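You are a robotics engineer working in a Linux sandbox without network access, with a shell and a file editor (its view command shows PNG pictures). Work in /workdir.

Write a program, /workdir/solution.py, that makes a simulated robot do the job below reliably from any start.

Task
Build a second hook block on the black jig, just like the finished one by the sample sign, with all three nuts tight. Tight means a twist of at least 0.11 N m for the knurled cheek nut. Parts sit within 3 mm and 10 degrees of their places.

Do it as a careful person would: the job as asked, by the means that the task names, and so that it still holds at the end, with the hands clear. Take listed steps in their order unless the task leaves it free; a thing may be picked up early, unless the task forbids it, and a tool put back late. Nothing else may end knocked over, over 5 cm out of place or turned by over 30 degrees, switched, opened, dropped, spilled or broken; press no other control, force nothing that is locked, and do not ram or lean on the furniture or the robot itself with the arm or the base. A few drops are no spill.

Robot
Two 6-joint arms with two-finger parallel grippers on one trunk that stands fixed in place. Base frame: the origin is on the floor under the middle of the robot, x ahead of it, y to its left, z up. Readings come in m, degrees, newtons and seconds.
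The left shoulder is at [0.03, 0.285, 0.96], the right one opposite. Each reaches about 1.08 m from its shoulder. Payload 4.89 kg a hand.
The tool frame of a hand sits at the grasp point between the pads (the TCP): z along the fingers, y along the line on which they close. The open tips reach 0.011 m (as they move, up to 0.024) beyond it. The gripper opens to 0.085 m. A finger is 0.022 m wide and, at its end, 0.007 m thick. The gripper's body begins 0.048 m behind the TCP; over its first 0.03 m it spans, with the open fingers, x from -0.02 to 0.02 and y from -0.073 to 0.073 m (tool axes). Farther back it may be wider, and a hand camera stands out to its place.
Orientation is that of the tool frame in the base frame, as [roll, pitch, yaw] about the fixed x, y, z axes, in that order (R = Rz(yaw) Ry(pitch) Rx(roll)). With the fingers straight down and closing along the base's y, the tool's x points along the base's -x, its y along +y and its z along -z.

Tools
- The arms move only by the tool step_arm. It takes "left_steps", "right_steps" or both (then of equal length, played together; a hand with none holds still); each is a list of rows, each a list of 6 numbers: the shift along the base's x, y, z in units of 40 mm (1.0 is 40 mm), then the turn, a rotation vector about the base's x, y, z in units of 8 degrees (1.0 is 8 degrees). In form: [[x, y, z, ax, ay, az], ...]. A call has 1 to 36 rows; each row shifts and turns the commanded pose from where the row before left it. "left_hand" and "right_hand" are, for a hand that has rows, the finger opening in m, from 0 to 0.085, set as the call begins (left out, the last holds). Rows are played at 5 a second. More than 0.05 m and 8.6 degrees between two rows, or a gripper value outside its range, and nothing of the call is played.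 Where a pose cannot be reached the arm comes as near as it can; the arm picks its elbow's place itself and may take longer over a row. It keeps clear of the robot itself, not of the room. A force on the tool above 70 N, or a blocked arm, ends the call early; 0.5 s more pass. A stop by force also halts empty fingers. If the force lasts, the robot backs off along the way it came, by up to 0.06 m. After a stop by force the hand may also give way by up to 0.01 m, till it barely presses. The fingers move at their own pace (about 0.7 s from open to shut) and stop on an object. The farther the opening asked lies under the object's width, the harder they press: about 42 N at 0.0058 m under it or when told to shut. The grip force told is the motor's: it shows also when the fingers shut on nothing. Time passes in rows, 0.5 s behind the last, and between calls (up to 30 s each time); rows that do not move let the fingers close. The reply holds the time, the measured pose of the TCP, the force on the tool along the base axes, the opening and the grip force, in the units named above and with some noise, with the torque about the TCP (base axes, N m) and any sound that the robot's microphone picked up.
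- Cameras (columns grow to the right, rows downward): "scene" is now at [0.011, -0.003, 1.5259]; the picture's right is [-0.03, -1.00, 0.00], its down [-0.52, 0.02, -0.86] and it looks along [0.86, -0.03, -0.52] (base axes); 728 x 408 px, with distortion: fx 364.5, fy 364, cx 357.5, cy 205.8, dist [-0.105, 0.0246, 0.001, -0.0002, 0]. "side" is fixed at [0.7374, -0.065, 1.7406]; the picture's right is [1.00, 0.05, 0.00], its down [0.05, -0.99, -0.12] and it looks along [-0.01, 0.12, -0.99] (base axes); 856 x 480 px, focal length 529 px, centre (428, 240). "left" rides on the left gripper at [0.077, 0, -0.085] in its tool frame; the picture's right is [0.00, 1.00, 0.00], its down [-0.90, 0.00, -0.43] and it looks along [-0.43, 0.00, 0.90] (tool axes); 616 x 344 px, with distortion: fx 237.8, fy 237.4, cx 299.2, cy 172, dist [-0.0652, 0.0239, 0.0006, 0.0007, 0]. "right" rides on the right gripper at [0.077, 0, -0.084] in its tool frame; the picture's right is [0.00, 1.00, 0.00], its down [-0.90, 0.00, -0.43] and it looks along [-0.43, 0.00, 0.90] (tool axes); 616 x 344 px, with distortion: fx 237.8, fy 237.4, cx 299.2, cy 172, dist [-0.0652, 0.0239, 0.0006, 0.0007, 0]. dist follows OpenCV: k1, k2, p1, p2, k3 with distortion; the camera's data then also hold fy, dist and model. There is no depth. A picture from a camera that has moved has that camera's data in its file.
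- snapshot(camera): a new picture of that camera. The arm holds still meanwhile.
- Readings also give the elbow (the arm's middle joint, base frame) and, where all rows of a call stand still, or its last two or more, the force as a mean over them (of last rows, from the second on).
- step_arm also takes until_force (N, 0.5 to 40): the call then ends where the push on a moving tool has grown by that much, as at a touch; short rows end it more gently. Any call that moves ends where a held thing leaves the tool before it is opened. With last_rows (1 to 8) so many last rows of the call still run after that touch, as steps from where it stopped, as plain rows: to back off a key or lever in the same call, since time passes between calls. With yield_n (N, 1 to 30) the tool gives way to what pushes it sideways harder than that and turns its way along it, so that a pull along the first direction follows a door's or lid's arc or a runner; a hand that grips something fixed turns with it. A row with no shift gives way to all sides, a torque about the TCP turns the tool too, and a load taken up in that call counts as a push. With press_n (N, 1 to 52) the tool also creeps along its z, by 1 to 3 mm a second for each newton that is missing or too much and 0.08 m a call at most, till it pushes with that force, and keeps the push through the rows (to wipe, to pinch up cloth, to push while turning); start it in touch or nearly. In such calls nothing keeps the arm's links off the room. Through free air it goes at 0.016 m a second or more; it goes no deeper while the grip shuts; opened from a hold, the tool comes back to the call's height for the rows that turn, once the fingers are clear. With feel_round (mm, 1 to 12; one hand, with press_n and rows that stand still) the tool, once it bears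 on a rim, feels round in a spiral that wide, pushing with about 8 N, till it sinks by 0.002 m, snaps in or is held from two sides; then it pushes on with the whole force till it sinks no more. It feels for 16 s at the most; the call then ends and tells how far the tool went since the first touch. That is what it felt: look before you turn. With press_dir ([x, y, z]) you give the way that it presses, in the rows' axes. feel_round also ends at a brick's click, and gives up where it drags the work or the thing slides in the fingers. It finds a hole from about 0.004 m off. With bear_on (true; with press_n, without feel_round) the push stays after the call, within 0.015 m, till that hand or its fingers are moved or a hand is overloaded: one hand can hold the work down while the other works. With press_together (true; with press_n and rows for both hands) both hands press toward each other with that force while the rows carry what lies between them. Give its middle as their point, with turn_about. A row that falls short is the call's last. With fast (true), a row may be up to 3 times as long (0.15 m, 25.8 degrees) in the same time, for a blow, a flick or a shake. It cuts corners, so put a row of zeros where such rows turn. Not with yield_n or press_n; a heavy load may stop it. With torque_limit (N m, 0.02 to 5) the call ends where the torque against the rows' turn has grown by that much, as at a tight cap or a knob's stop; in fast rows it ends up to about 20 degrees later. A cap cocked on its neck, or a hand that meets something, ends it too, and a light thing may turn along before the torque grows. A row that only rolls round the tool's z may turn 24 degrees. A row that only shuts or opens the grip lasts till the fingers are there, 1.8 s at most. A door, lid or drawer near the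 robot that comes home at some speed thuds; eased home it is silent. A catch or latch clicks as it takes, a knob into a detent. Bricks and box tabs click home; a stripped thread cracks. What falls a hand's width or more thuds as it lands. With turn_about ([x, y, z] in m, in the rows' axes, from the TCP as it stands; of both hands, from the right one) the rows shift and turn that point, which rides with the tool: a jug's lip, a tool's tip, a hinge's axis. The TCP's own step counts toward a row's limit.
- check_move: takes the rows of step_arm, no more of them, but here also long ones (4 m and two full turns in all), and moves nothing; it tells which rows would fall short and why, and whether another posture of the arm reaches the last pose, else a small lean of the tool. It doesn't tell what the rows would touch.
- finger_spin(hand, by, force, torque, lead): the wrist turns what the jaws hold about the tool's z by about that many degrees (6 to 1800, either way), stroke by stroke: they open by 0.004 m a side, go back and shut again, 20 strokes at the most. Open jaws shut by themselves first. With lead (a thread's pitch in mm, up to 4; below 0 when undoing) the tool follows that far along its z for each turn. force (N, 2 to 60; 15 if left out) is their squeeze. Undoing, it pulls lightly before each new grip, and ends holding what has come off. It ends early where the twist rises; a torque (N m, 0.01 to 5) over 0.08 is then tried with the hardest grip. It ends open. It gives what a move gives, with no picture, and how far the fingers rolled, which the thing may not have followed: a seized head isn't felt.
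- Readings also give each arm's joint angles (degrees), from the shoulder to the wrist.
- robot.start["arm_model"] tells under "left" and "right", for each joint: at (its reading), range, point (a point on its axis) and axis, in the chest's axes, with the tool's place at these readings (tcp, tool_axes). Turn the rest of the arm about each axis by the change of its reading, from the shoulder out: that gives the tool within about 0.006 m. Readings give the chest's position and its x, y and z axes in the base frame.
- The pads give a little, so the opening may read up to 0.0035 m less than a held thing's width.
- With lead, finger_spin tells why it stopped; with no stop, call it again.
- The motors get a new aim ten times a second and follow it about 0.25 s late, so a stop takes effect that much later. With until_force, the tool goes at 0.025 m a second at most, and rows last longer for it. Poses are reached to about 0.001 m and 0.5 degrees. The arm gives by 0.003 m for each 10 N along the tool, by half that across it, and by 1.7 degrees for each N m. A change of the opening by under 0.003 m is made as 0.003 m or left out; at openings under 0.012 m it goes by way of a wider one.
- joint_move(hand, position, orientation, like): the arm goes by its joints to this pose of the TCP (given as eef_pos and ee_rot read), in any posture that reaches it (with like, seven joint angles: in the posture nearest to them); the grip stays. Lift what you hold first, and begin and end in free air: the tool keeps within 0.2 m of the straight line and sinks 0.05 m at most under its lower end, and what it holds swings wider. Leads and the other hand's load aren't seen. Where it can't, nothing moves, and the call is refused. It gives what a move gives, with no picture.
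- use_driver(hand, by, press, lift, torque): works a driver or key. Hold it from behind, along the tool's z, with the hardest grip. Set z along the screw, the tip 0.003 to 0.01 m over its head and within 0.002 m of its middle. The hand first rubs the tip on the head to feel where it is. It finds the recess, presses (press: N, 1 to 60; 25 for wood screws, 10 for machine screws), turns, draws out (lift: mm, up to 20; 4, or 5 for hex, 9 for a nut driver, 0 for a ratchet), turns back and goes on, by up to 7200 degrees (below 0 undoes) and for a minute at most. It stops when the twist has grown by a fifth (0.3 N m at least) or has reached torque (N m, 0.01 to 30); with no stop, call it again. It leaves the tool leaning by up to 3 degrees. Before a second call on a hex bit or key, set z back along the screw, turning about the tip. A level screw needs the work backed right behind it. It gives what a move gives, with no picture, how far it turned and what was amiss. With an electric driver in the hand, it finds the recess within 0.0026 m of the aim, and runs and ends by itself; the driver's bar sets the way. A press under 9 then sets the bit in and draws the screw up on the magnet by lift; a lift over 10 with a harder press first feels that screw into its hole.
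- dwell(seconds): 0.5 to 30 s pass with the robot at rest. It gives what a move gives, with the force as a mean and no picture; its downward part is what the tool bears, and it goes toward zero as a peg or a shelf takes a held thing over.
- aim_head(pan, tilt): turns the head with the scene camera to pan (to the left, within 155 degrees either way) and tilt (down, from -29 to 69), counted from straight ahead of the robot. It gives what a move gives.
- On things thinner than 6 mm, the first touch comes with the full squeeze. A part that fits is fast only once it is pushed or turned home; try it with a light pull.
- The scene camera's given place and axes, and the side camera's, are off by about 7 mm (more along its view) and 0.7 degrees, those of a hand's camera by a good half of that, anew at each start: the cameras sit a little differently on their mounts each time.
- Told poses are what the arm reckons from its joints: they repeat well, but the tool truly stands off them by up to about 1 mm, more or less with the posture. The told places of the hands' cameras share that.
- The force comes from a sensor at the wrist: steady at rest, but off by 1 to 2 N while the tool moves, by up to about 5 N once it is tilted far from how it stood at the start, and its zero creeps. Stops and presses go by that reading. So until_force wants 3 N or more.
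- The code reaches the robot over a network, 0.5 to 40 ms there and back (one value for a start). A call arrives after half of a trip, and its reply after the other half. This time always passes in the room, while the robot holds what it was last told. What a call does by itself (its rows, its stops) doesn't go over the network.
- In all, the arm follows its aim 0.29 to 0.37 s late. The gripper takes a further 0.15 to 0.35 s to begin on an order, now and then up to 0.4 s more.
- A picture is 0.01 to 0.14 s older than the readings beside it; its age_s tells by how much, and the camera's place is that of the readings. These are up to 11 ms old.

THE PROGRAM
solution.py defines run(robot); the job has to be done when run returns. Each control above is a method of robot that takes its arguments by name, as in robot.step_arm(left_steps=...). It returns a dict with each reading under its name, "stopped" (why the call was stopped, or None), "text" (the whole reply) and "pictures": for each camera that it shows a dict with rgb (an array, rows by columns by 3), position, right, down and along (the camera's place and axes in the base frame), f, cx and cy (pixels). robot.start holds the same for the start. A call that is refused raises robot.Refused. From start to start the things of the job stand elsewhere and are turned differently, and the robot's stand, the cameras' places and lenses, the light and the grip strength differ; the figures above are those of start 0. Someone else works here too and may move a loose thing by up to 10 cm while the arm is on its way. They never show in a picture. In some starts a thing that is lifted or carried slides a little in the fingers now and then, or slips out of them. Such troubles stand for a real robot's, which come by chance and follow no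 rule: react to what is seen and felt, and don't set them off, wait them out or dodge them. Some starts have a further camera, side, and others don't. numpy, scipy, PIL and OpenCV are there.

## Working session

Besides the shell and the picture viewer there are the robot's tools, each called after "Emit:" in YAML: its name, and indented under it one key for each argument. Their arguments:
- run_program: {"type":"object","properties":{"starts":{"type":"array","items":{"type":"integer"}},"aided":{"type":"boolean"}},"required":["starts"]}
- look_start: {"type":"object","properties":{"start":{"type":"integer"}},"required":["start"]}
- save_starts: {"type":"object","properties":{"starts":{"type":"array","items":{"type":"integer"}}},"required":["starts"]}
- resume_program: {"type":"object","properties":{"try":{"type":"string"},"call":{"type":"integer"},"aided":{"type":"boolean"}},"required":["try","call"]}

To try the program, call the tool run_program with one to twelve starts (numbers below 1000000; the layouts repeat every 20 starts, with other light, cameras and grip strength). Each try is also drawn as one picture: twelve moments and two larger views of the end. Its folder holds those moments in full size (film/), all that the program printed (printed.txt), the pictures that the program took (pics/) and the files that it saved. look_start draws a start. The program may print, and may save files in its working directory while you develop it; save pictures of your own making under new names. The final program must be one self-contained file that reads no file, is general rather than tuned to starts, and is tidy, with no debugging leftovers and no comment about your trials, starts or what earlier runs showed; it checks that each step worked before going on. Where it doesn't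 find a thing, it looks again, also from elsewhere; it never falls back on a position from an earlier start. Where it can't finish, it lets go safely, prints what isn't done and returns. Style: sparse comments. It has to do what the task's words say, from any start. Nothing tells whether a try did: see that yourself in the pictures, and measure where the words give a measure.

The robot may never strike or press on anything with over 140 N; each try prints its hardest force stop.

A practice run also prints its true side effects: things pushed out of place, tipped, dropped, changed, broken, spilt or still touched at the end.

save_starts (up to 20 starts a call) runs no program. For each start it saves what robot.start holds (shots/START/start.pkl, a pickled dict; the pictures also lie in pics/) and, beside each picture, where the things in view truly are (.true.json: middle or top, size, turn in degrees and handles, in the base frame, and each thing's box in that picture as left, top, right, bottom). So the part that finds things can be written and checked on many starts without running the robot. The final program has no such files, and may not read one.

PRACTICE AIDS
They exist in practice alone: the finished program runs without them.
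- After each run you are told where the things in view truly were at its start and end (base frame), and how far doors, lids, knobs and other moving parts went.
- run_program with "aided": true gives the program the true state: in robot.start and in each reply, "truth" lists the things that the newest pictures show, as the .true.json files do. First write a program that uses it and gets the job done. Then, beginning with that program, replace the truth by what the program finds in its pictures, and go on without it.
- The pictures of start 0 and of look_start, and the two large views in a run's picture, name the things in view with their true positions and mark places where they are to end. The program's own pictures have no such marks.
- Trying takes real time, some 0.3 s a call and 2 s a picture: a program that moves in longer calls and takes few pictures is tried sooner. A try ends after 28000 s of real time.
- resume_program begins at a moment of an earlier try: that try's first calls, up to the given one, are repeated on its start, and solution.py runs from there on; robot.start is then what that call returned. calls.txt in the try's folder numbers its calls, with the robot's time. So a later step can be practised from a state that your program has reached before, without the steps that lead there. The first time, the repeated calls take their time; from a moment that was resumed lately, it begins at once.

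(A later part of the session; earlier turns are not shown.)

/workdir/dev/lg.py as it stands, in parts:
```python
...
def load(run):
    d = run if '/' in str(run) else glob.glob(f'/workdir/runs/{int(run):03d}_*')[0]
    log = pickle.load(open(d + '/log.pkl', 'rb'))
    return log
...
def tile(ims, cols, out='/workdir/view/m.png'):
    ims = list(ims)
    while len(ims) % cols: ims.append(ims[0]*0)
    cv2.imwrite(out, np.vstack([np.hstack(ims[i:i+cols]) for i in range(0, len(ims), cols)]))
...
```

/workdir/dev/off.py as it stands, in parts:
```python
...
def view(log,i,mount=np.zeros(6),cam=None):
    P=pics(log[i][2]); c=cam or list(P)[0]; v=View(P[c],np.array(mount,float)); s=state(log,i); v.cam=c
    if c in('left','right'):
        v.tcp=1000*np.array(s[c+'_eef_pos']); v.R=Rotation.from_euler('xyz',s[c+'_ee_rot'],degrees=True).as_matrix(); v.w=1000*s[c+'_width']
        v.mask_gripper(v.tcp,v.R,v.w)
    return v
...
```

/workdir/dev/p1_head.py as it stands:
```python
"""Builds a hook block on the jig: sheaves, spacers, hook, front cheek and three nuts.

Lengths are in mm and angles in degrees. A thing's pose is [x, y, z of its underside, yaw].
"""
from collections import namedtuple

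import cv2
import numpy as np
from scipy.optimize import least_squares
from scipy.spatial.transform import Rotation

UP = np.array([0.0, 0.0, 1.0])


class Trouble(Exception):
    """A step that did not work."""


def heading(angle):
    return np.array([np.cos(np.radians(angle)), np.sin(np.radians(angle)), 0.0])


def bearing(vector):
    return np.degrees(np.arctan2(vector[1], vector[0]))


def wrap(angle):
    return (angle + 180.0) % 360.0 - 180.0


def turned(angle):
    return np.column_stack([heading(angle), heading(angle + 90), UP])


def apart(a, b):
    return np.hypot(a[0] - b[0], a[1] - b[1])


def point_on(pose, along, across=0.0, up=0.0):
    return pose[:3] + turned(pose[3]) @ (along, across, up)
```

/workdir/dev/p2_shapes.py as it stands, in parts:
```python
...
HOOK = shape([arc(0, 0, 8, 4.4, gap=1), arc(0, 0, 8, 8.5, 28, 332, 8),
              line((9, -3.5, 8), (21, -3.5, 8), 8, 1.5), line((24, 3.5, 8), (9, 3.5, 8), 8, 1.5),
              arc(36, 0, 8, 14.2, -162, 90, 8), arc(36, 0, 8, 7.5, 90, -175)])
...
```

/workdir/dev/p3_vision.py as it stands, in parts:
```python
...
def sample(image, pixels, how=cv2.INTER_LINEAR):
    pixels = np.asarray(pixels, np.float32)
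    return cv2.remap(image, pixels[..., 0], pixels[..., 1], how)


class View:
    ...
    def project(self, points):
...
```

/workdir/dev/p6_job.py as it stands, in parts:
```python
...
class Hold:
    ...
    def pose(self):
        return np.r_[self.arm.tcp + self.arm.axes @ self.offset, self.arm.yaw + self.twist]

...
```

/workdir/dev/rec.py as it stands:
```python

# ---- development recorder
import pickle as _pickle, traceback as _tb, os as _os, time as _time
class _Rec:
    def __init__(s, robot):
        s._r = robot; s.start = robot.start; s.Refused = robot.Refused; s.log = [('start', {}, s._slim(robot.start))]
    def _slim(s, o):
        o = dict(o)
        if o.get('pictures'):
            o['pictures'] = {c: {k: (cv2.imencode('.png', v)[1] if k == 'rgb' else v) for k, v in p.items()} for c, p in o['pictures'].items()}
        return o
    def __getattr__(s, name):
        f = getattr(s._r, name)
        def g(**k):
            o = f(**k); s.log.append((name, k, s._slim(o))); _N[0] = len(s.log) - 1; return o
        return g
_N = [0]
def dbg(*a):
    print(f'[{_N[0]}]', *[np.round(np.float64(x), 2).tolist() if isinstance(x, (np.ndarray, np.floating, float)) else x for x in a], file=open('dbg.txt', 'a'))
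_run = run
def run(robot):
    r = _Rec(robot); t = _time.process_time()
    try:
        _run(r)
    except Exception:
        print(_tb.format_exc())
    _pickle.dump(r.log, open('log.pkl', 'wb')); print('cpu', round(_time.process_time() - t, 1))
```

```bash
cd /workdir; tail -3 runs/013*/calls.txt; cat runs/014*/dbg.txt
```

```text
274 463.9 s step_arm
275 465.2 s step_arm
276 465.2 s snapshot
[1] open [754.4, -135.8, 827.5] 193.8 28.0 0.1 [-0.4, 0.3, 0.1] -0.01  466.2
[2] [('front cheek', [0.753, -0.138, 0.801], -136.0), ('knurled cheek nut', [0.754, -0.136, 0.808], 141.0), ('iron assembly jig', [0.752, -0.138, 0.769], -135.0)]
[4] shut 0 [754.4, -135.8, 827.5] 193.8 19.6 24.3 [-0.3, 1.1, -0.5] -0.04  469.0
[5] fine [754.3, -135.6, 827.5] 190.3 20.0 24.5 [-0.4, 0.7, 0.2] 0.12  470.2
[6] fine [754.0, -136.0, 827.6] 186.3 20.0 24.8 [-1.2, 2.7, -0.1] 0.12  471.5
[7] fine [753.9, -135.8, 827.6] 182.3 20.0 24.8 [-0.5, 1.5, -0.3] 0.09  472.8
[8] fine [753.9, -135.7, 827.5] 178.0 19.6 25.2 [0.2, 0.4, 0.0] 0.12  474.1
[9] fine [753.9, -135.7, 827.5] 174.3 19.6 24.3 [-0.1, 0.2, -0.2] 0.14  475.3
[10] fine [753.9, -135.7, 827.5] 170.5 19.6 25.1 [-0.3, 0.4, -0.2] 0.16  476.6
[11] fine [754.0, -135.7, 827.5] 166.2 20.0 25.1 [0.0, 0.2, -0.2] 0.16  477.9
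[12] fine [753.9, -135.9, 827.8] 162.1 20.0 25.1 [0.0, 3.2, 0.1] 0.12  479.1
[13] [('front cheek', [0.753, -0.138, 0.802], -136.0), ('knurled cheek nut', [0.754, -0.137, 0.808], 141.0), ('iron assembly jig', [0.752, -0.138, 0.769], -135.0)]
[14] open [754.1, -136.3, 827.9] 162.1 28.0 0.0 [-0.4, 0.5, -0.2] -0.01  480.6
[15] spin [754.3, -136.5, 827.8] 72.2 31.2 0.0 [-0.6, 0.6, -0.1] 0.0  489.9
[15] width: 0.0312
right_grip_force: 0.0
right_joint angles: [12.1, 44.3, 0.0, 75.4, 120.0, 90.4, 119.9]
right_elbow: [0.349, -0.3511, 1.2639]
chest position: [0.0, 0.0001, 0.9598]
chest axes: [[1.0, 0.0, 0.0], [0.0, 1.0, 0.0], [0.0, 0.0, 1.0]]
head pan, tilt: [-4.7, 47.8]
fingers rolled: 90.0
strokes: 2
[16] [('front cheek', [0.753, -0.138, 0.801], -136.0), ('knurled cheek nut', [0.754, -0.137, 0.808], 141.0), ('iron assembly jig', [0.752, -0.138, 0.769], -135.0)]
[17] spin [754.2, -136.4, 827.6] 55.5 30.8 0.1 [-0.2, 0.5, -0.5] -0.01 the twist at the wrist rose to the torque asked for 504.5
[17] , 44.4, 0.0, 75.3, 119.7, 90.1, 136.5]
right_elbow: [0.3491, -0.3519, 1.2641]
chest position: [0.0, 0.0001, 0.9598]
chest axes: [[1.0, 0.0, 0.0], [0.0, 1.0, 0.0], [0.0, 0.0, 1.0]]
head pan, tilt: [-4.7, 47.8]
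fingers rolled: 0.0
strokes: 2
stopped: the twist at the wrist rose to the torque asked for
[18] [('front cheek', [0.753, -0.138, 0.801], -134.0), ('knurled cheek nut', [0.754, -0.137, 0.808], 143.0), ('iron assembly jig', [0.752, -0.138, 0.769], -135.0)]
```

```bash
cd /workdir; cat >> dev/off.py <<'E'
import re, json, os
def runinfo(d):
    f=d+'/dbg.txt' if os.path.exists(d+'/dbg.txt') else d+'/printed.txt'
    L=open(f).read().split('\n'); M={}
    for l in L:
        m=re.search(r'mount (\w+) (\[.*?\]) (\[.*?\])',l)
        if m: M[m[1]]=(np.array(json.loads(m[2])),np.array(json.loads(m[3])))
    return L,M
def mview(log,i,M):
    c=list(log[i][2]['pictures'])[0]
    v=view(log,i,M[c][0]); v.bench=M[c][1][2]-16; return v
def flat(v,pose,half,res,dz=0):
    hx,hy=half if hasattr(half,'__len__') else (half,half)
    U,V=np.meshgrid(np.arange(-hx,hx,res)+res/2,-(np.arange(-hy,hy,res)+res/2))
    P=np.stack([U,V,U*0+dz],-1)@turned(pose[3]).T+pose[:3]
    return sample(v.rgb,v.project(P),cv2.INTER_CUBIC)
E
cat > /tmp/f.py <<'E'
import sys; sys.path.insert(0,'dev')
from off import *
ims=[];acc=[]
for d in sorted(glob.glob('/workdir/runs/01[01]_*')):
    log=load(d); L,M=runinfo(d)
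    for l in L:
        m=re.match(r'\[(\d+)\] found hook \S+ (\[.*?\]) (\S+) eye (\[.*\])',l)
        if m:
            v=mview(log,int(m[1]),M); pose=np.array(json.loads(m[2])); p=pose.copy(); p[:3]=point_on(pose,21)
            f=flat(v,p,(33,18),1/8,8); print(d[-7:],m[4],m[3])
            acc.append(f); im=np.clip(f,0,255).astype(np.uint8)[:,:,::-1].copy()
            for q in HOOK.lines: cv2.circle(im,(int((q[0]-21+33)*8),int((18-q[1])*8)),1,(0,255,0),-1)
            ims.append(im)
tile(ims,3)
E
python3 /tmp/f.py
```

```text
_start2 [12.39, 0.01, -172.62] 0.64
start13 [10.33, 0.09, -174.67] 0.59
start18 [11.39, -3.66, -172.42] 0.61
_start3 [12.36, 1.75, -173.46] 0.69
start30 [8.01, -2.77, -169.7] 0.69
_start4 [5.02, 2.62, -175.45] 0.67
_start5 [12.27, 6.22, -169.68] 0.65
_start7 [3.16, -1.22, -175.17] 0.66
_start9 [9.71, -4.02, -167.91] 0.7
```

View /workdir/view/m.png

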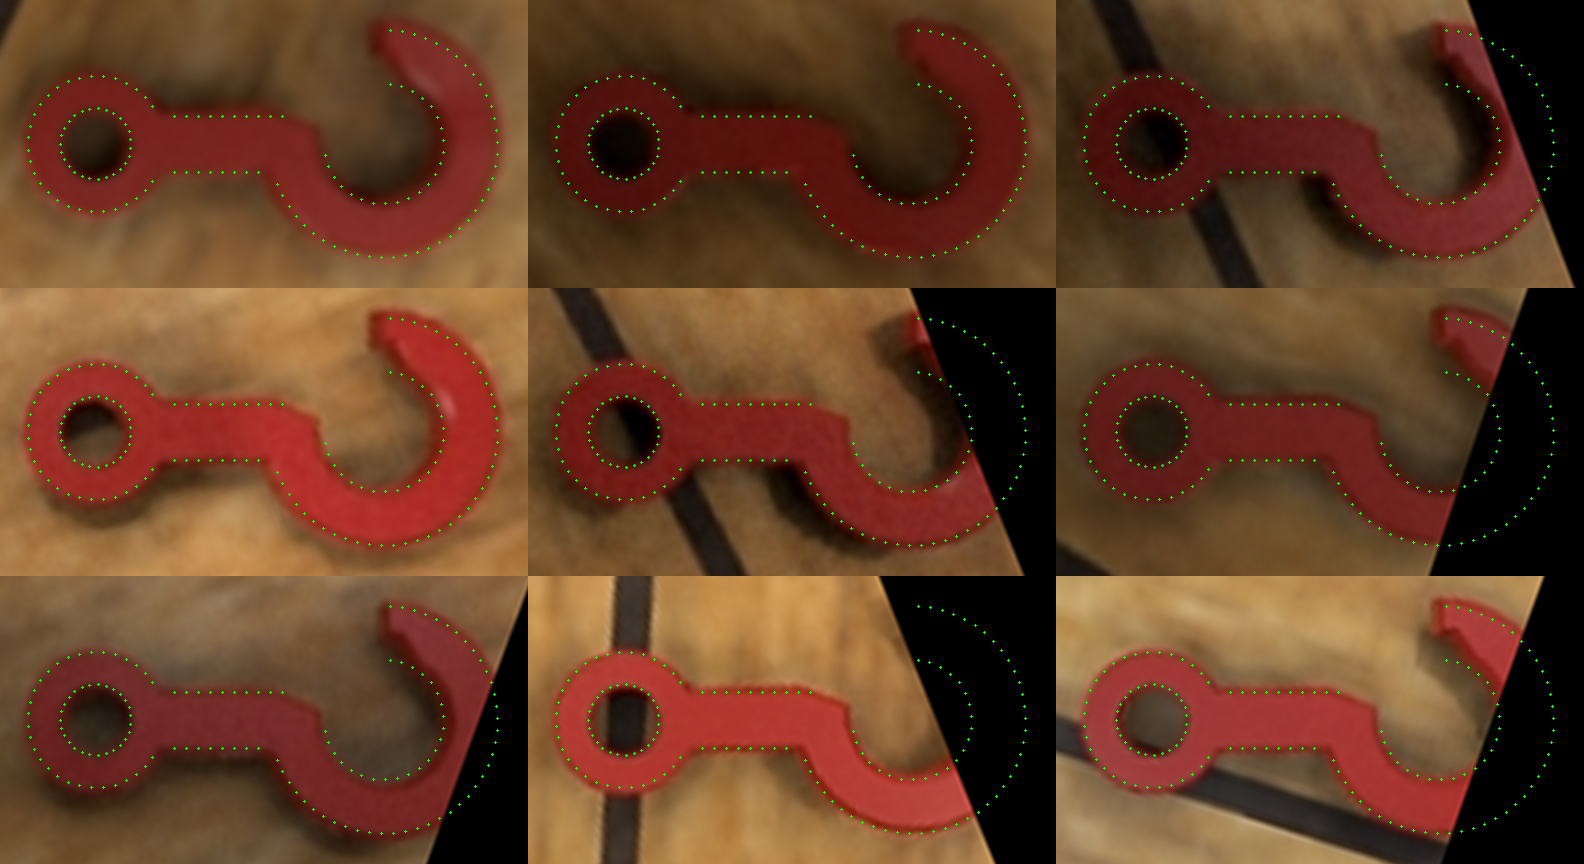

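```bash
cd /workdir; ls -la . dev; cat dev/build.sh; cat dev/p1_head.py dev/p2_shapes.py
```

```text
.:
total 56
drwxr-xr-x  8 agent agent  4096 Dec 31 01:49 .
drwxr-xr-x 22 root  root   4096 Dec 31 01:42 ..
drwxr-xr-x  2 agent agent  4096 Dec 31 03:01 dev
drwxr-xr-x  2 agent agent  4096 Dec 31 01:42 pics
drwxr-xr-x 22 agent agent  4096 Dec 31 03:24 runs
drwxr-xr-x 22 agent agent  4096 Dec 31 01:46 shots
-rw-r--r--  1 agent agent 23031 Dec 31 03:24 solution.py
drwxr-xr-x  3 agent agent  4096 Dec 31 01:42 start0
drwxr-xr-x  2 agent agent  4096 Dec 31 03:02 view

dev:
total 112
drwxr-xr-x 2 agent agent  4096 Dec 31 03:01 .
drwxr-xr-x 8 agent agent  4096 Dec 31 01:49 ..
-rw-r--r-- 1 agent agent  1657 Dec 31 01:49 base.py
-rwxr-xr-x 1 agent agent   109 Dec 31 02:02 build.sh
-rw-r--r-- 1 agent agent  1482 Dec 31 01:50 ex1.py
-rw-r--r-- 1 agent agent  2096 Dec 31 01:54 ex2.py
-rw-r--r-- 1 agent agent  4423 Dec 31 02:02 ex3.py
-rw-r--r-- 1 agent agent  1035 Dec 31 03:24 ex4.py
-rw-r--r-- 1 agent agent  1108 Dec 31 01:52 geo.py
-rw-r--r-- 1 agent agent  1338 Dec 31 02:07 lg.py
-rw-r--r-- 1 agent agent   785 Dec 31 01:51 mont.py
-rw-r--r-- 1 agent agent  2385 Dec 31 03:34 off.py
-rw-r--r-- 1 agent agent   943 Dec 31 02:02 p1_head.py
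-rw-r--r-- 1 agent agent  4647 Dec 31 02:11 p2_shapes.py
-rw-r--r-- 1 agent agent  9743 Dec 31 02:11 p3_vision.py
-rw-r--r-- 1 agent agent  5551 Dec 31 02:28 p4_arm.py
-rw-r--r-- 1 agent agent  4155 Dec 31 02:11 p5_plan.py
-rw-r--r-- 1 agent agent 16259 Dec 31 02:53 p6_job.py
-rw-r--r-- 1 agent agent  1112 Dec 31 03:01 rec.py
#!/bin/bash
cd /workdir/dev; cat p1_head.py p2_shapes.py p3_vision.py p4_arm.py "$@" rec.py > ../solution.py
"""Builds a hook block on the jig: sheaves, spacers, hook, front cheek and three nuts.

Lengths are in mm and angles in degrees. A thing's pose is [x, y, z of its underside, yaw].
"""
from collections import namedtuple

import cv2
import numpy as np
from scipy.optimize import least_squares
from scipy.spatial.transform import Rotation

UP = np.array([0.0, 0.0, 1.0])


class Trouble(Exception):
    """A step that did not work."""


def heading(angle):
    return np.array([np.cos(np.radians(angle)), np.sin(np.radians(angle)), 0.0])


def bearing(vector):
    return np.degrees(np.arctan2(vector[1], vector[0]))


def wrap(angle):
    return (angle + 180.0) % 360.0 - 180.0


def turned(angle):
    return np.column_stack([heading(angle), heading(angle + 90), UP])


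def apart(a, b):
    return np.hypot(a[0] - b[0], a[1] - b[1])


def point_on(pose, along, across=0.0, up=0.0):
    return pose[:3] + turned(pose[3]) @ (along, across, up)


# ---------------------------------------------------------------- shapes

# A row of lines is an edge point, its direction (the solid lies to its left) and the depth
# of the wall under it. A row of drums is an upright cylinder: x, y, radius, foot, top.
Shape = namedtuple("Shape", "lines drums")

HOOK_PIN, MIDDLE_PIN, WIDE_PIN = 52.0, -2.0, -48.0
PINS = (HOOK_PIN, MIDDLE_PIN, WIDE_PIN)
JIG_HEIGHT = 16.0  # from the bench to the back cheek's face, where the jig's pose is taken
PIN_TIP, STACK, PLATE, REST_HEIGHT = 36.0, 24.0, 2.0, 9.0
PITCH = 0.8


def arc(x, y, z, radius, start=0.0, end=360.0, wall=0.0, gap=1.5):
    count = max(8, int(np.radians(abs(end - start)) * radius / gap))
    a = np.radians(start + (np.arange(count) + 0.5) / count * (end - start))
    way, one = np.sign(end - start), np.ones(count)
    return np.column_stack([x + radius * np.cos(a), y + radius * np.sin(a), z * one,
                            -way * np.sin(a), way * np.cos(a), 0 * one, wall * one])


def line(start, end, wall=0.0, gap=2.5):
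    start, run = np.array(start, float), np.subtract(end, start)
    count = max(3, int(np.linalg.norm(run) / gap))
    points = start + (np.arange(count)[:, None] + 0.5) / count * run
    return np.column_stack([points, np.tile([*(run / np.linalg.norm(run)), wall], (count, 1))])


def shape(lines, drums=()):
    return Shape(np.vstack(lines), np.array(drums, float).reshape(-1, 5))


def joined(*shapes):
    return shape([s.lines for s in shapes], np.vstack([s.drums for s in shapes]))


def cheek_lines(z):
    lines = [arc(WIDE_PIN, 0, z, 18.9, 88, 272), arc(HOOK_PIN, 0, z, 14.9, -88, 88),
             line((-47, -18.9, z), (52, -14.9, z)), line((52, 14.9, z), (-47, 18.9, z))]
    return lines + [arc(x, y, z, 2.0) for x in (-25, 19, 32) for y in (-9, 9)]


def sheave(radius):
    return shape([arc(0, 0, 24, 4.4, gap=1), arc(0, 0, 24, 7.8), arc(0, 0, 15.3, radius)],
                 [(0, 0, 8, 15.3, 24), (0, 0, radius, 8.7, 15.3)])


TEAL, CREAM = sheave(25), sheave(15)
SPACER = shape([arc(0, 0, 8, 4.4, gap=1), arc(0, 0, 8, 7.7, wall=7.5)], [(0, 0, 7.7, 0, 8)])
NUT = shape([arc(0, 0, 10, 2.7, gap=0.6), arc(0, 0, 10, 9.5, wall=9)], [(0, 0, 9.5, 0, 10)])
HOOK = shape([arc(0, 0, 8, 4.4, gap=1), arc(0, 0, 8, 8.5, 28, 332, 8),
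              line((9, -3.5, 8), (21, -3.5, 8), 8, 1.5), line((24, 3.5, 8), (9, 3.5, 8), 8, 1.5),
              arc(36, 0, 8, 14.2, -162, 90, 8), arc(36, 0, 8, 7.5, 90, -175)])
CHEEK = shape(cheek_lines(PLATE) + [arc(x, 0, PLATE, 2.8) for x in PINS])
THREADS = shape([np.zeros((0, 7))], [(x, 0, 2.5, 26, PIN_TIP - 0.6) for x in PINS])
BACK_CHEEK = joined(shape(cheek_lines(0), [(x, 0, 4, 0, 21) for x in PINS]), THREADS)
PEGS = ((-71, 0), (71, 0), (-48, 22.7), (-48, -22.7), (44, 19.1), (44, -19.1))
BASE = shape([arc(x, y, 1.8, 2.8) for x, y in PEGS]
             + [line((-76, -32, -3), (76, -32, -3), 13), line((80, -28, -3), (80, 28, -3), 13),
                line((76, 32, -3), (-76, 32, -3), 13), line((-80, 28, -3), (-80, -28, -3), 13)])
JIG = joined(BASE, BACK_CHEEK)


# A block is the room that a thing takes: middle along the thing's axis, half length, half width,
# a radius added all round, and height. grip is the finger tips' height over the underside.
Kind = namedtuple("Kind", "name shape width height grip blocks count is_round")

TEAL_SHEAVE = Kind("teal sheave", TEAL, 50, 24, 2.5, [(0, 0, 0, 25, 16), (0, 0, 0, 8, 24)], 1, True)
CREAM_SHEAVE = Kind("cream sheave", CREAM, 30, 24, 2.5, [(0, 0, 0, 15, 16), (0, 0, 0, 8, 24)], 1, True)
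HOOK_SPACER = Kind("spacer", SPACER, 16, 8, 1.0, [(0, 0, 0, 8, 8)], 2, True)
RED_HOOK = Kind("hook", HOOK, 17, 8, 1.0, [(12, 12, 0, 8, 8), (36, 0, 0, 15, 8)], 1, False)
FRONT_CHEEK = Kind("front cheek", CHEEK, 35, PLATE, -4.5, [(0, 49, 0, 19, PLATE)], 1, False)
CHEEK_NUT = Kind("nut", NUT, 20, 10, 1.0, [(0, 0, 0, 10, 10)], 3, True)
KINDS = TEAL_SHEAVE, CREAM_SHEAVE, HOOK_SPACER, RED_HOOK, FRONT_CHEEK, CHEEK_NUT

JIG_BLOCKS = [(0, 80, 32, 0, -2)] + [(x, 0, 0, 4, PIN_TIP) for x in PINS]
SAMPLE_BLOCKS = [(0, 49, 0, 19, 15), (MIDDLE_PIN, 0, 0, 25, -8), (88, 0, 0, 15, -8)]
REST_BLOCKS = [(-40, 5, 22, 0, 0), (46, 5, 22, 0, 0), (3, 43, 5, 0, 0)]

# The build: what goes where along the jig, and at which height over the back cheek.
Seat = namedtuple("Seat", "kind along height")
SEATS = [Seat(CREAM_SHEAVE, WIDE_PIN, 0), Seat(TEAL_SHEAVE, MIDDLE_PIN, 0),
         Seat(HOOK_SPACER, HOOK_PIN, 0), Seat(RED_HOOK, HOOK_PIN, 8), Seat(HOOK_SPACER, HOOK_PIN, 16),
         Seat(FRONT_CHEEK, 0, STACK)] + [Seat(CHEEK_NUT, x, STACK + PLATE)
                                         for x in (MIDDLE_PIN, HOOK_PIN, WIDE_PIN)]
```

```bash
cd /workdir; cat dev/p3_vision.py dev/p4_arm.py
```

```text
# ---------------------------------------------------------------- seeing

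OPPONENT = np.array([[0.58, 0.58, 0.58], [1.1, -1.1, 0.0], [0.6, 0.6, -1.2]], np.float32)
Fit = namedtuple("Fit", "pose support")


def finger_reach(width):
    """How far the finger tips stand beyond the TCP."""
    return np.interp(width, (16, 28, 34, 50, 70, 85), (24.3, 23.9, 23.4, 21.1, 16.4, 11.0))


def sample(image, pixels, how=cv2.INTER_LINEAR):
    pixels = np.asarray(pixels, np.float32)
    return cv2.remap(image, pixels[..., 0], pixels[..., 1], how)


class View:
    """A picture, with its camera's place corrected by mount (shift and turn in camera axes)."""

    def __init__(self, picture, mount=np.zeros(6)):
        self.rgb = picture["rgb"].astype(np.float32)
        self.contrast = cv2.GaussianBlur(self.rgb, (0, 0), 0.6) @ OPPONENT.T
        self.focal = np.array([picture["f"], picture.get("fy", picture["f"])])
        self.centre = np.array([picture["cx"], picture["cy"]])
        self.lens = picture.get("dist", np.zeros(5))
        axes = np.column_stack([picture["right"], picture["down"], picture["along"]])
        self.told = 1000 * np.array(picture["position"]), Rotation.from_matrix(axes).as_matrix()
        self.clear = np.zeros(self.rgb.shape[:2], np.float32)
        self.clear[3:-3, 3:-3] = 1
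        self.remount(mount)

    def remount(self, mount):
        place, axes = self.told
        self.eye = place + axes @ mount[:3]
        self.axes = axes @ Rotation.from_rotvec(np.radians(mount[3:])).as_matrix()

    def project(self, points):
        local = (points - self.eye) @ self.axes
        flat = np.clip(local[..., :2] / np.maximum(local[..., 2:], 1.0), -3, 3)
        x, y = flat[..., 0], flat[..., 1]
        k1, k2, p1, p2, k3 = self.lens
        r = x * x + y * y
        skew = np.stack([2 * p1 * x * y + p2 * (r + 2 * x * x),
                         2 * p2 * x * y + p1 * (r + 2 * y * y)], -1)
        return (flat * (1 + r * (k1 + r * (k2 + r * k3)))[..., None] + skew) * self.focal + self.centre

    def mask_gripper(self, tcp, axes, width):
        tip, half = finger_reach(width), width / 2
        pad = [(11, half, tip), (11, half + 8, tip), (11, half, tip - 40), (11, half + 15, tip - 36)]
        links = [(14, half, tip - 36), (19, half + 22, tip - 36), (20, 78, -48), (20, 0, -52)]
        for side in (-1, 1):
            for corners in (pad, links):
                self.mask(tcp + [(s * x, side * y, z) for x, y, z in corners for s in (-1, 1)] @ axes.T)

    def mask(self, points):
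        hull = cv2.convexHull(np.round(self.project(points)).astype(np.int32))
        cv2.fillConvexPoly(self.clear, hull, 0)
        cv2.polylines(self.clear, [hull], True, 0, 3)

    def sees(self, points):
        return sample(self.clear, self.project(points)[None])[0] > 0.99

    def colour(self, points):
        """The median colour at those of the points that are in sight."""
        seen = self.sees(points)
        if not seen.any():
            return np.full(3, np.nan)
        return np.median(sample(self.rgb, self.project(points[seen])[None])[0], axis=0)


def visible_edges(view, model, pose, screens=()):
    """Points, directions and weights of the model's edges in sight, in its own axes."""
    eye = (view.eye - pose[:3]) @ turned(pose[3])
    lines = [model.lines]
    for x, y, radius, foot, top in model.drums:
        if top - foot > radius:
            aside = radius * heading(bearing((x - eye[0], y - eye[1])) + 90)
            lines += [line((x, y, foot + 1) + s * aside, (x, y, top - 0.5) + s * aside, gap=1.2)
                      for s in (-1, 1)]
    lines = np.vstack(lines)
    sight = eye - lines[:, :3]
    facing = sight[:, 0] * lines[:, 4] - sight[:, 1] * lines[:, 3] > 0.15 * sight[:, 2]
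    feet = lines[facing & (lines[:, 6] > 0)]
    points = np.vstack([lines[:, :3], feet[:, :3] - feet[:, 6:] * UP])
    ways = np.vstack([lines[:, 3:6], feet[:, 3:6]])
    weights = np.r_[np.ones(len(lines)), np.full(len(feet), 0.4)]

    seen = view.sees(points @ turned(pose[3]).T + pose[:3])
    slope = (eye - points)[:, :2] / (eye - points)[:, 2:]
    for x, y, radius, foot, top in [*model.drums, *screens]:
        offset = points[:, :2] - (x, y)
        rise = -(offset * slope).sum(1) / np.maximum((slope ** 2).sum(1), 1e-9)
        rise = np.minimum(np.maximum(rise, np.maximum(foot - points[:, 2], 0)), top - points[:, 2])
        miss = np.linalg.norm(offset + slope * rise[:, None], axis=1)
        seen &= (points[:, 2] > top - 0.3) | (miss > radius - 0.3)
    return points[seen], ways[seen], weights[seen]


def find_edges(view, model, pose, reach, screens=()):
    """Looks up to reach pixels across each edge of the model for the edge in the picture."""
    points, ways, weights = visible_edges(view, model, pose, screens)
    if not len(points):
        return points, np.zeros((0, 2)), np.zeros((0, 2)), weights, weights
    axes = turned(pose[3])
    pixels = view.project(points @ axes.T + pose[:3])
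    along = view.project((points + 0.1 * ways) @ axes.T + pose[:3]) - pixels
    across = along[:, ::-1] * (-1, 1) / np.maximum(np.linalg.norm(along, axis=1), 1e-9)[:, None]
    steps = np.arange(-reach - 1, reach + 1.01, 0.25)
    profile = sample(view.contrast, pixels[:, None] + steps[:, None] * across[:, None], cv2.INTER_CUBIC)
    change = np.linalg.norm(profile[:, 5:] - profile[:, :-5], axis=2)
    steps = (steps[5:] + steps[:-5])[1:-1] / 2
    before, at, after = change[:, :-2], change[:, 1:-1], change[:, 2:]
    merit = at * ((at >= before) & (at > after)) * np.exp(-0.5 * (steps / reach) ** 2)
    best = np.arange(len(points)), merit.argmax(1)
    bend = np.minimum(before[best] - 2 * at[best] + after[best], -1e-6)
    shift = steps[best[1]] + np.clip(0.125 * (before[best] - after[best]) / bend, -0.25, 0.25)
    strength = (merit[best] > 0) * at[best] ** 2 / (at[best] ** 2 + 12.0 ** 2)
    return points, pixels + shift[:, None] * across, across, weights, strength


def misfit(view, pose, edges):
    points, pixels, across = edges[:3]
    return ((view.project(points @ turned(pose[3]).T + pose[:3]) - pixels) * across).sum(1)


def weighted_misfit(views, pose, edges):
    return np.concatenate([misfit(view, pose, e) * e[3] * e[4] for view, e in zip(views, edges)])


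def fit(views, model, pose, free=(0, 1), reaches=(3, 2, 1.25), screens=()):
    """Moves the model onto the pictures' edges; support is the share of its edges found."""
    pose, free = np.array(pose, float), list(free)
    for reach in reaches:
        edges = [find_edges(view, model, pose, reach, screens) for view in views]
        if sum(len(e[0]) for e in edges) < 15:
            return Fit(pose, 0.0)
        spread = np.eye(4)[free]
        step = least_squares(
            lambda d: np.r_[weighted_misfit(views, pose + d @ spread, edges), 0.02 * d],
            np.zeros(len(free)), loss="cauchy", f_scale=0.25 * reach, max_nfev=15).x
        pose = pose + step @ spread
    found = sum((e[3] * e[4] * (abs(misfit(view, pose, e)) < 0.8)).sum() for view, e in zip(views, edges))
    return Fit(pose, found / sum(e[3].sum() for e in edges))


def fit_mount(views, poses):
    """The camera's error on its mount and the jig's pose, from views of the jig at poses."""
    edges = [find_edges(view, JIG, pose, 1.5) for view, pose in zip(views, poses)]
    start = np.r_[np.zeros(6), np.median(poses, axis=0)]
    slack = np.array([8, 8, 8, 0.8, 0.8, 0.8])

    def errors(guess):
        for view in views:
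            view.remount(guess[:6])
        return np.r_[weighted_misfit(views, guess[6:], edges), guess[:6] / slack]

    guess = least_squares(errors, start, loss="soft_l1", max_nfev=15).x
    for _ in range(2):
        guess = least_squares(errors, guess, loss="cauchy", f_scale=0.3, max_nfev=15).x
        errors(guess)
        edges = [find_edges(view, JIG, guess[6:], 1.25) for view in views]
    return guess[:6], guess[6:]


def matches(view, model, centre, span, yaws=(0.0,), pitch=1.0, count=1):
    """The best places for the model's level edges within span of centre, with their scores."""
    size = int(np.hypot(*model.lines[:, :2].T).max() / pitch) + 2
    cells = int(span / pitch)
    ticks = np.arange(-cells - size, cells + size + 1) * pitch
    grid = np.stack([*np.meshgrid(ticks, ticks), np.zeros((len(ticks),) * 2)], -1) + centre[:3]
    scores = np.zeros((len(yaws), 2 * cells + 1, 2 * cells + 1), np.float32)
    for height in np.unique(model.lines[:, 2]):
        pixels = view.project(grid + height * UP)
        flat = sample(view.contrast, pixels)
        dx, dy = (cv2.Sobel(flat, -1, *order) / 8 for order in ((1, 0), (0, 1)))
        level = sample(view.clear, pixels) / ((dx * dx + dy * dy).sum(2) + 7.0 ** 2)
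        field = np.dstack([(dx * dx - dy * dy).sum(2) * level, 2 * (dx * dy).sum(2) * level])
        lines = model.lines[model.lines[:, 2] == height]
        for score, yaw in zip(scores, yaws):
            spots = np.round(lines[:, :3] @ turned(yaw).T / pitch).astype(int) + size
            double = 2 * np.radians(bearing(lines[:, 3:5].T) + yaw + 90)
            stamp = np.zeros((2 * size + 1, 2 * size + 1, 2), np.float32)
            np.add.at(stamp, (spots[:, 1], spots[:, 0]), np.column_stack([np.cos(double), np.sin(double)]))
            score += cv2.matchTemplate(field, stamp, cv2.TM_CCORR) / len(model.lines)
    best, which = scores.max(0), scores.argmax(0)
    found = []
    for _ in range(count):
        row, column = np.unravel_index(best.argmax(), best.shape)
        found.append(Fit(np.r_[grid[row + size, column + size], yaws[which[row, column]]], best[row, column]))
        cv2.circle(best, (int(column), int(row)), int(max(12, 0.4 * size * pitch) / pitch), -1, -1)
    return found


# ---------------------------------------------------------------- moving

ARM_FOOT, WRIST_ASIDE, WRIST_LINK, HAND_LENGTH = np.array([60.0, 420.0, 960.0]), 134.0, 100.0, 242.0
MAX_STRETCH, MAX_ROLL = 809.0, 168.0
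STILL = [0.0] * 6


def tool_axes(yaw, lean=0.0):
    """Fingers down, the camera on the side of yaw; lean tips the fingers away from that side."""
    upright = np.column_stack([heading(yaw), heading(yaw - 90), -UP])
    return upright @ Rotation.from_euler("y", -lean, degrees=True).as_matrix()


class Arm:
    def __init__(self, rig, name):
        self.rig, self.name = rig, name
        self.side = 1 if name == "left" else -1
        self.foot = ARM_FOOT * (1, self.side, 1)
        self.mount = np.zeros(6)
        self.calibrated = False

    def reading(self, what):
        return np.array(self.rig.state[f"{self.name}_{what}"], float)

    @property
    def tcp(self):
        return 1000 * self.reading("eef_pos")

    @property
    def axes(self):
        return Rotation.from_euler("xyz", self.reading("ee_rot"), degrees=True).as_matrix()

    @property
    def width(self):
        return 1000 * float(self.reading("width"))

    @property
    def yaw(self):
        return self.unwound(bearing(self.axes[:, 1]) + 90, self.tcp)

    @property
    def lean(self):
        return np.degrees(np.arcsin(-self.axes[2, 0]))

    def swing(self, point):
        """The bearing of the arm's plane with its wrist at point."""
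        offset = point[:3] - self.foot
        return bearing(offset) + self.side * np.degrees(np.arcsin(WRIST_ASIDE / np.hypot(*offset[:2])))

    def unwound(self, yaw, point):
        middle = self.swing(point) + 180
        return middle + wrap(yaw - middle)

    def posture(self, tcp, yaw, lean=0.0):
        """How far the arm is stretched and its last joint rolled at a pose."""
        axes = tool_axes(yaw, lean)
        wrist = tcp - HAND_LENGTH * axes[:, 2]
        left = heading(self.swing(wrist) + 90)
        link = np.cross(axes[:, 2], left)
        link /= np.linalg.norm(link)
        stretch = np.linalg.norm(wrist - self.foot + self.side * WRIST_ASIDE * left - WRIST_LINK * link)
        return stretch, abs(bearing(-link @ axes))

    def reaches(self, tcp, yaw, lean=0.0, spare=0.0):
        stretch, roll = self.posture(tcp, yaw, lean)
        return stretch < MAX_STRETCH - spare and roll < MAX_ROLL

    def drawn_in(self, tcp, yaw, lean=0.0):
        """The pose's place, moved toward the arm's foot till it is in reach."""
        inward = -heading(bearing(tcp - self.foot))
        while self.posture(tcp, yaw, lean)[0] > MAX_STRETCH - 8:
            tcp = tcp + 5 * inward
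        return tcp

    def play(self, rows, opening=None, **options):
        if opening is not None:
            options[f"{self.name}_hand"] = float(np.clip(opening, 0, 85)) / 1000
        for first in range(0, len(rows), 36):
            steps = [[float(value) for value in row] for row in rows[first:first + 36]]
            stopped = self.rig.call("step_arm", **{f"{self.name}_steps": steps}, **options)["stopped"]
            if stopped:
                return stopped
        return None

    def rows_to(self, tcp, yaw, lean, stride):
        start, axes = self.tcp, self.axes
        first = np.array([self.yaw, self.lean])
        change = np.array([self.unwound(yaw, tcp), lean]) - first
        count = int(max(np.linalg.norm(tcp - start) / stride, np.linalg.norm(change) / 7.5)) + 1
        rows = []
        for k in range(1, count + 1):
            after = tool_axes(*(first + change * k / count))
            turn = Rotation.from_matrix(after @ axes.T).as_rotvec(degrees=True)
            rows.append([*((tcp - start) / count / 40), *(turn / 8)])
            axes = after
        return rows

    def move(self, tcp, yaw=None, lean=None, stride=40.0, **options):
        """Goes straight to a pose and comes to rest; tells why it was stopped, if it was."""
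        yaw, lean = self.yaw if yaw is None else yaw, self.lean if lean is None else lean
        return self.play(self.rows_to(np.array(tcp, float), yaw, lean, stride) + [STILL] * 2, **options)

    def home_in(self, tcp, yaw, lean):
        """Ends a move with the whole steps of 1 mm and half a degree that the arm can make."""
        for _ in range(3):
            turn = Rotation.from_matrix(tool_axes(yaw, lean) @ self.axes.T).as_rotvec(degrees=True)
            error = np.r_[tcp - self.tcp, 2 * turn]
            steps = np.round(error) * (abs(error) > (0.6, 0.6, 1.0, 0.7, 0.7, 0.7))
            if not steps.any():
                return
            self.play([steps / (40, 40, 40, 16, 16, 16), STILL, STILL])

    def sink(self, depth, force=4.0, stride=2.0):
        """Goes down by depth; tells whether it met something on the way."""
        count = int(depth / stride) + 1
        return bool(self.play([[0, 0, -depth / count / 40, 0, 0, 0]] * count, until_force=force))

    def jaws(self, opening):
        self.play([STILL] * 2, opening)

    def look(self):
        view = View(self.rig.call("snapshot", camera=self.name)["pictures"][self.name], self.mount)
        view.mask_gripper(self.tcp, self.axes, self.width)
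        return view


class Rig:
    def __init__(self, robot):
        self.robot, self.state = robot, dict(robot.start)
        self.left, self.right = Arm(self, "left"), Arm(self, "right")
        self.arms = self.left, self.right

    def call(self, control, **arguments):
        reply = getattr(self.robot, control)(**arguments)
        self.state.update(reply)
        return reply
```

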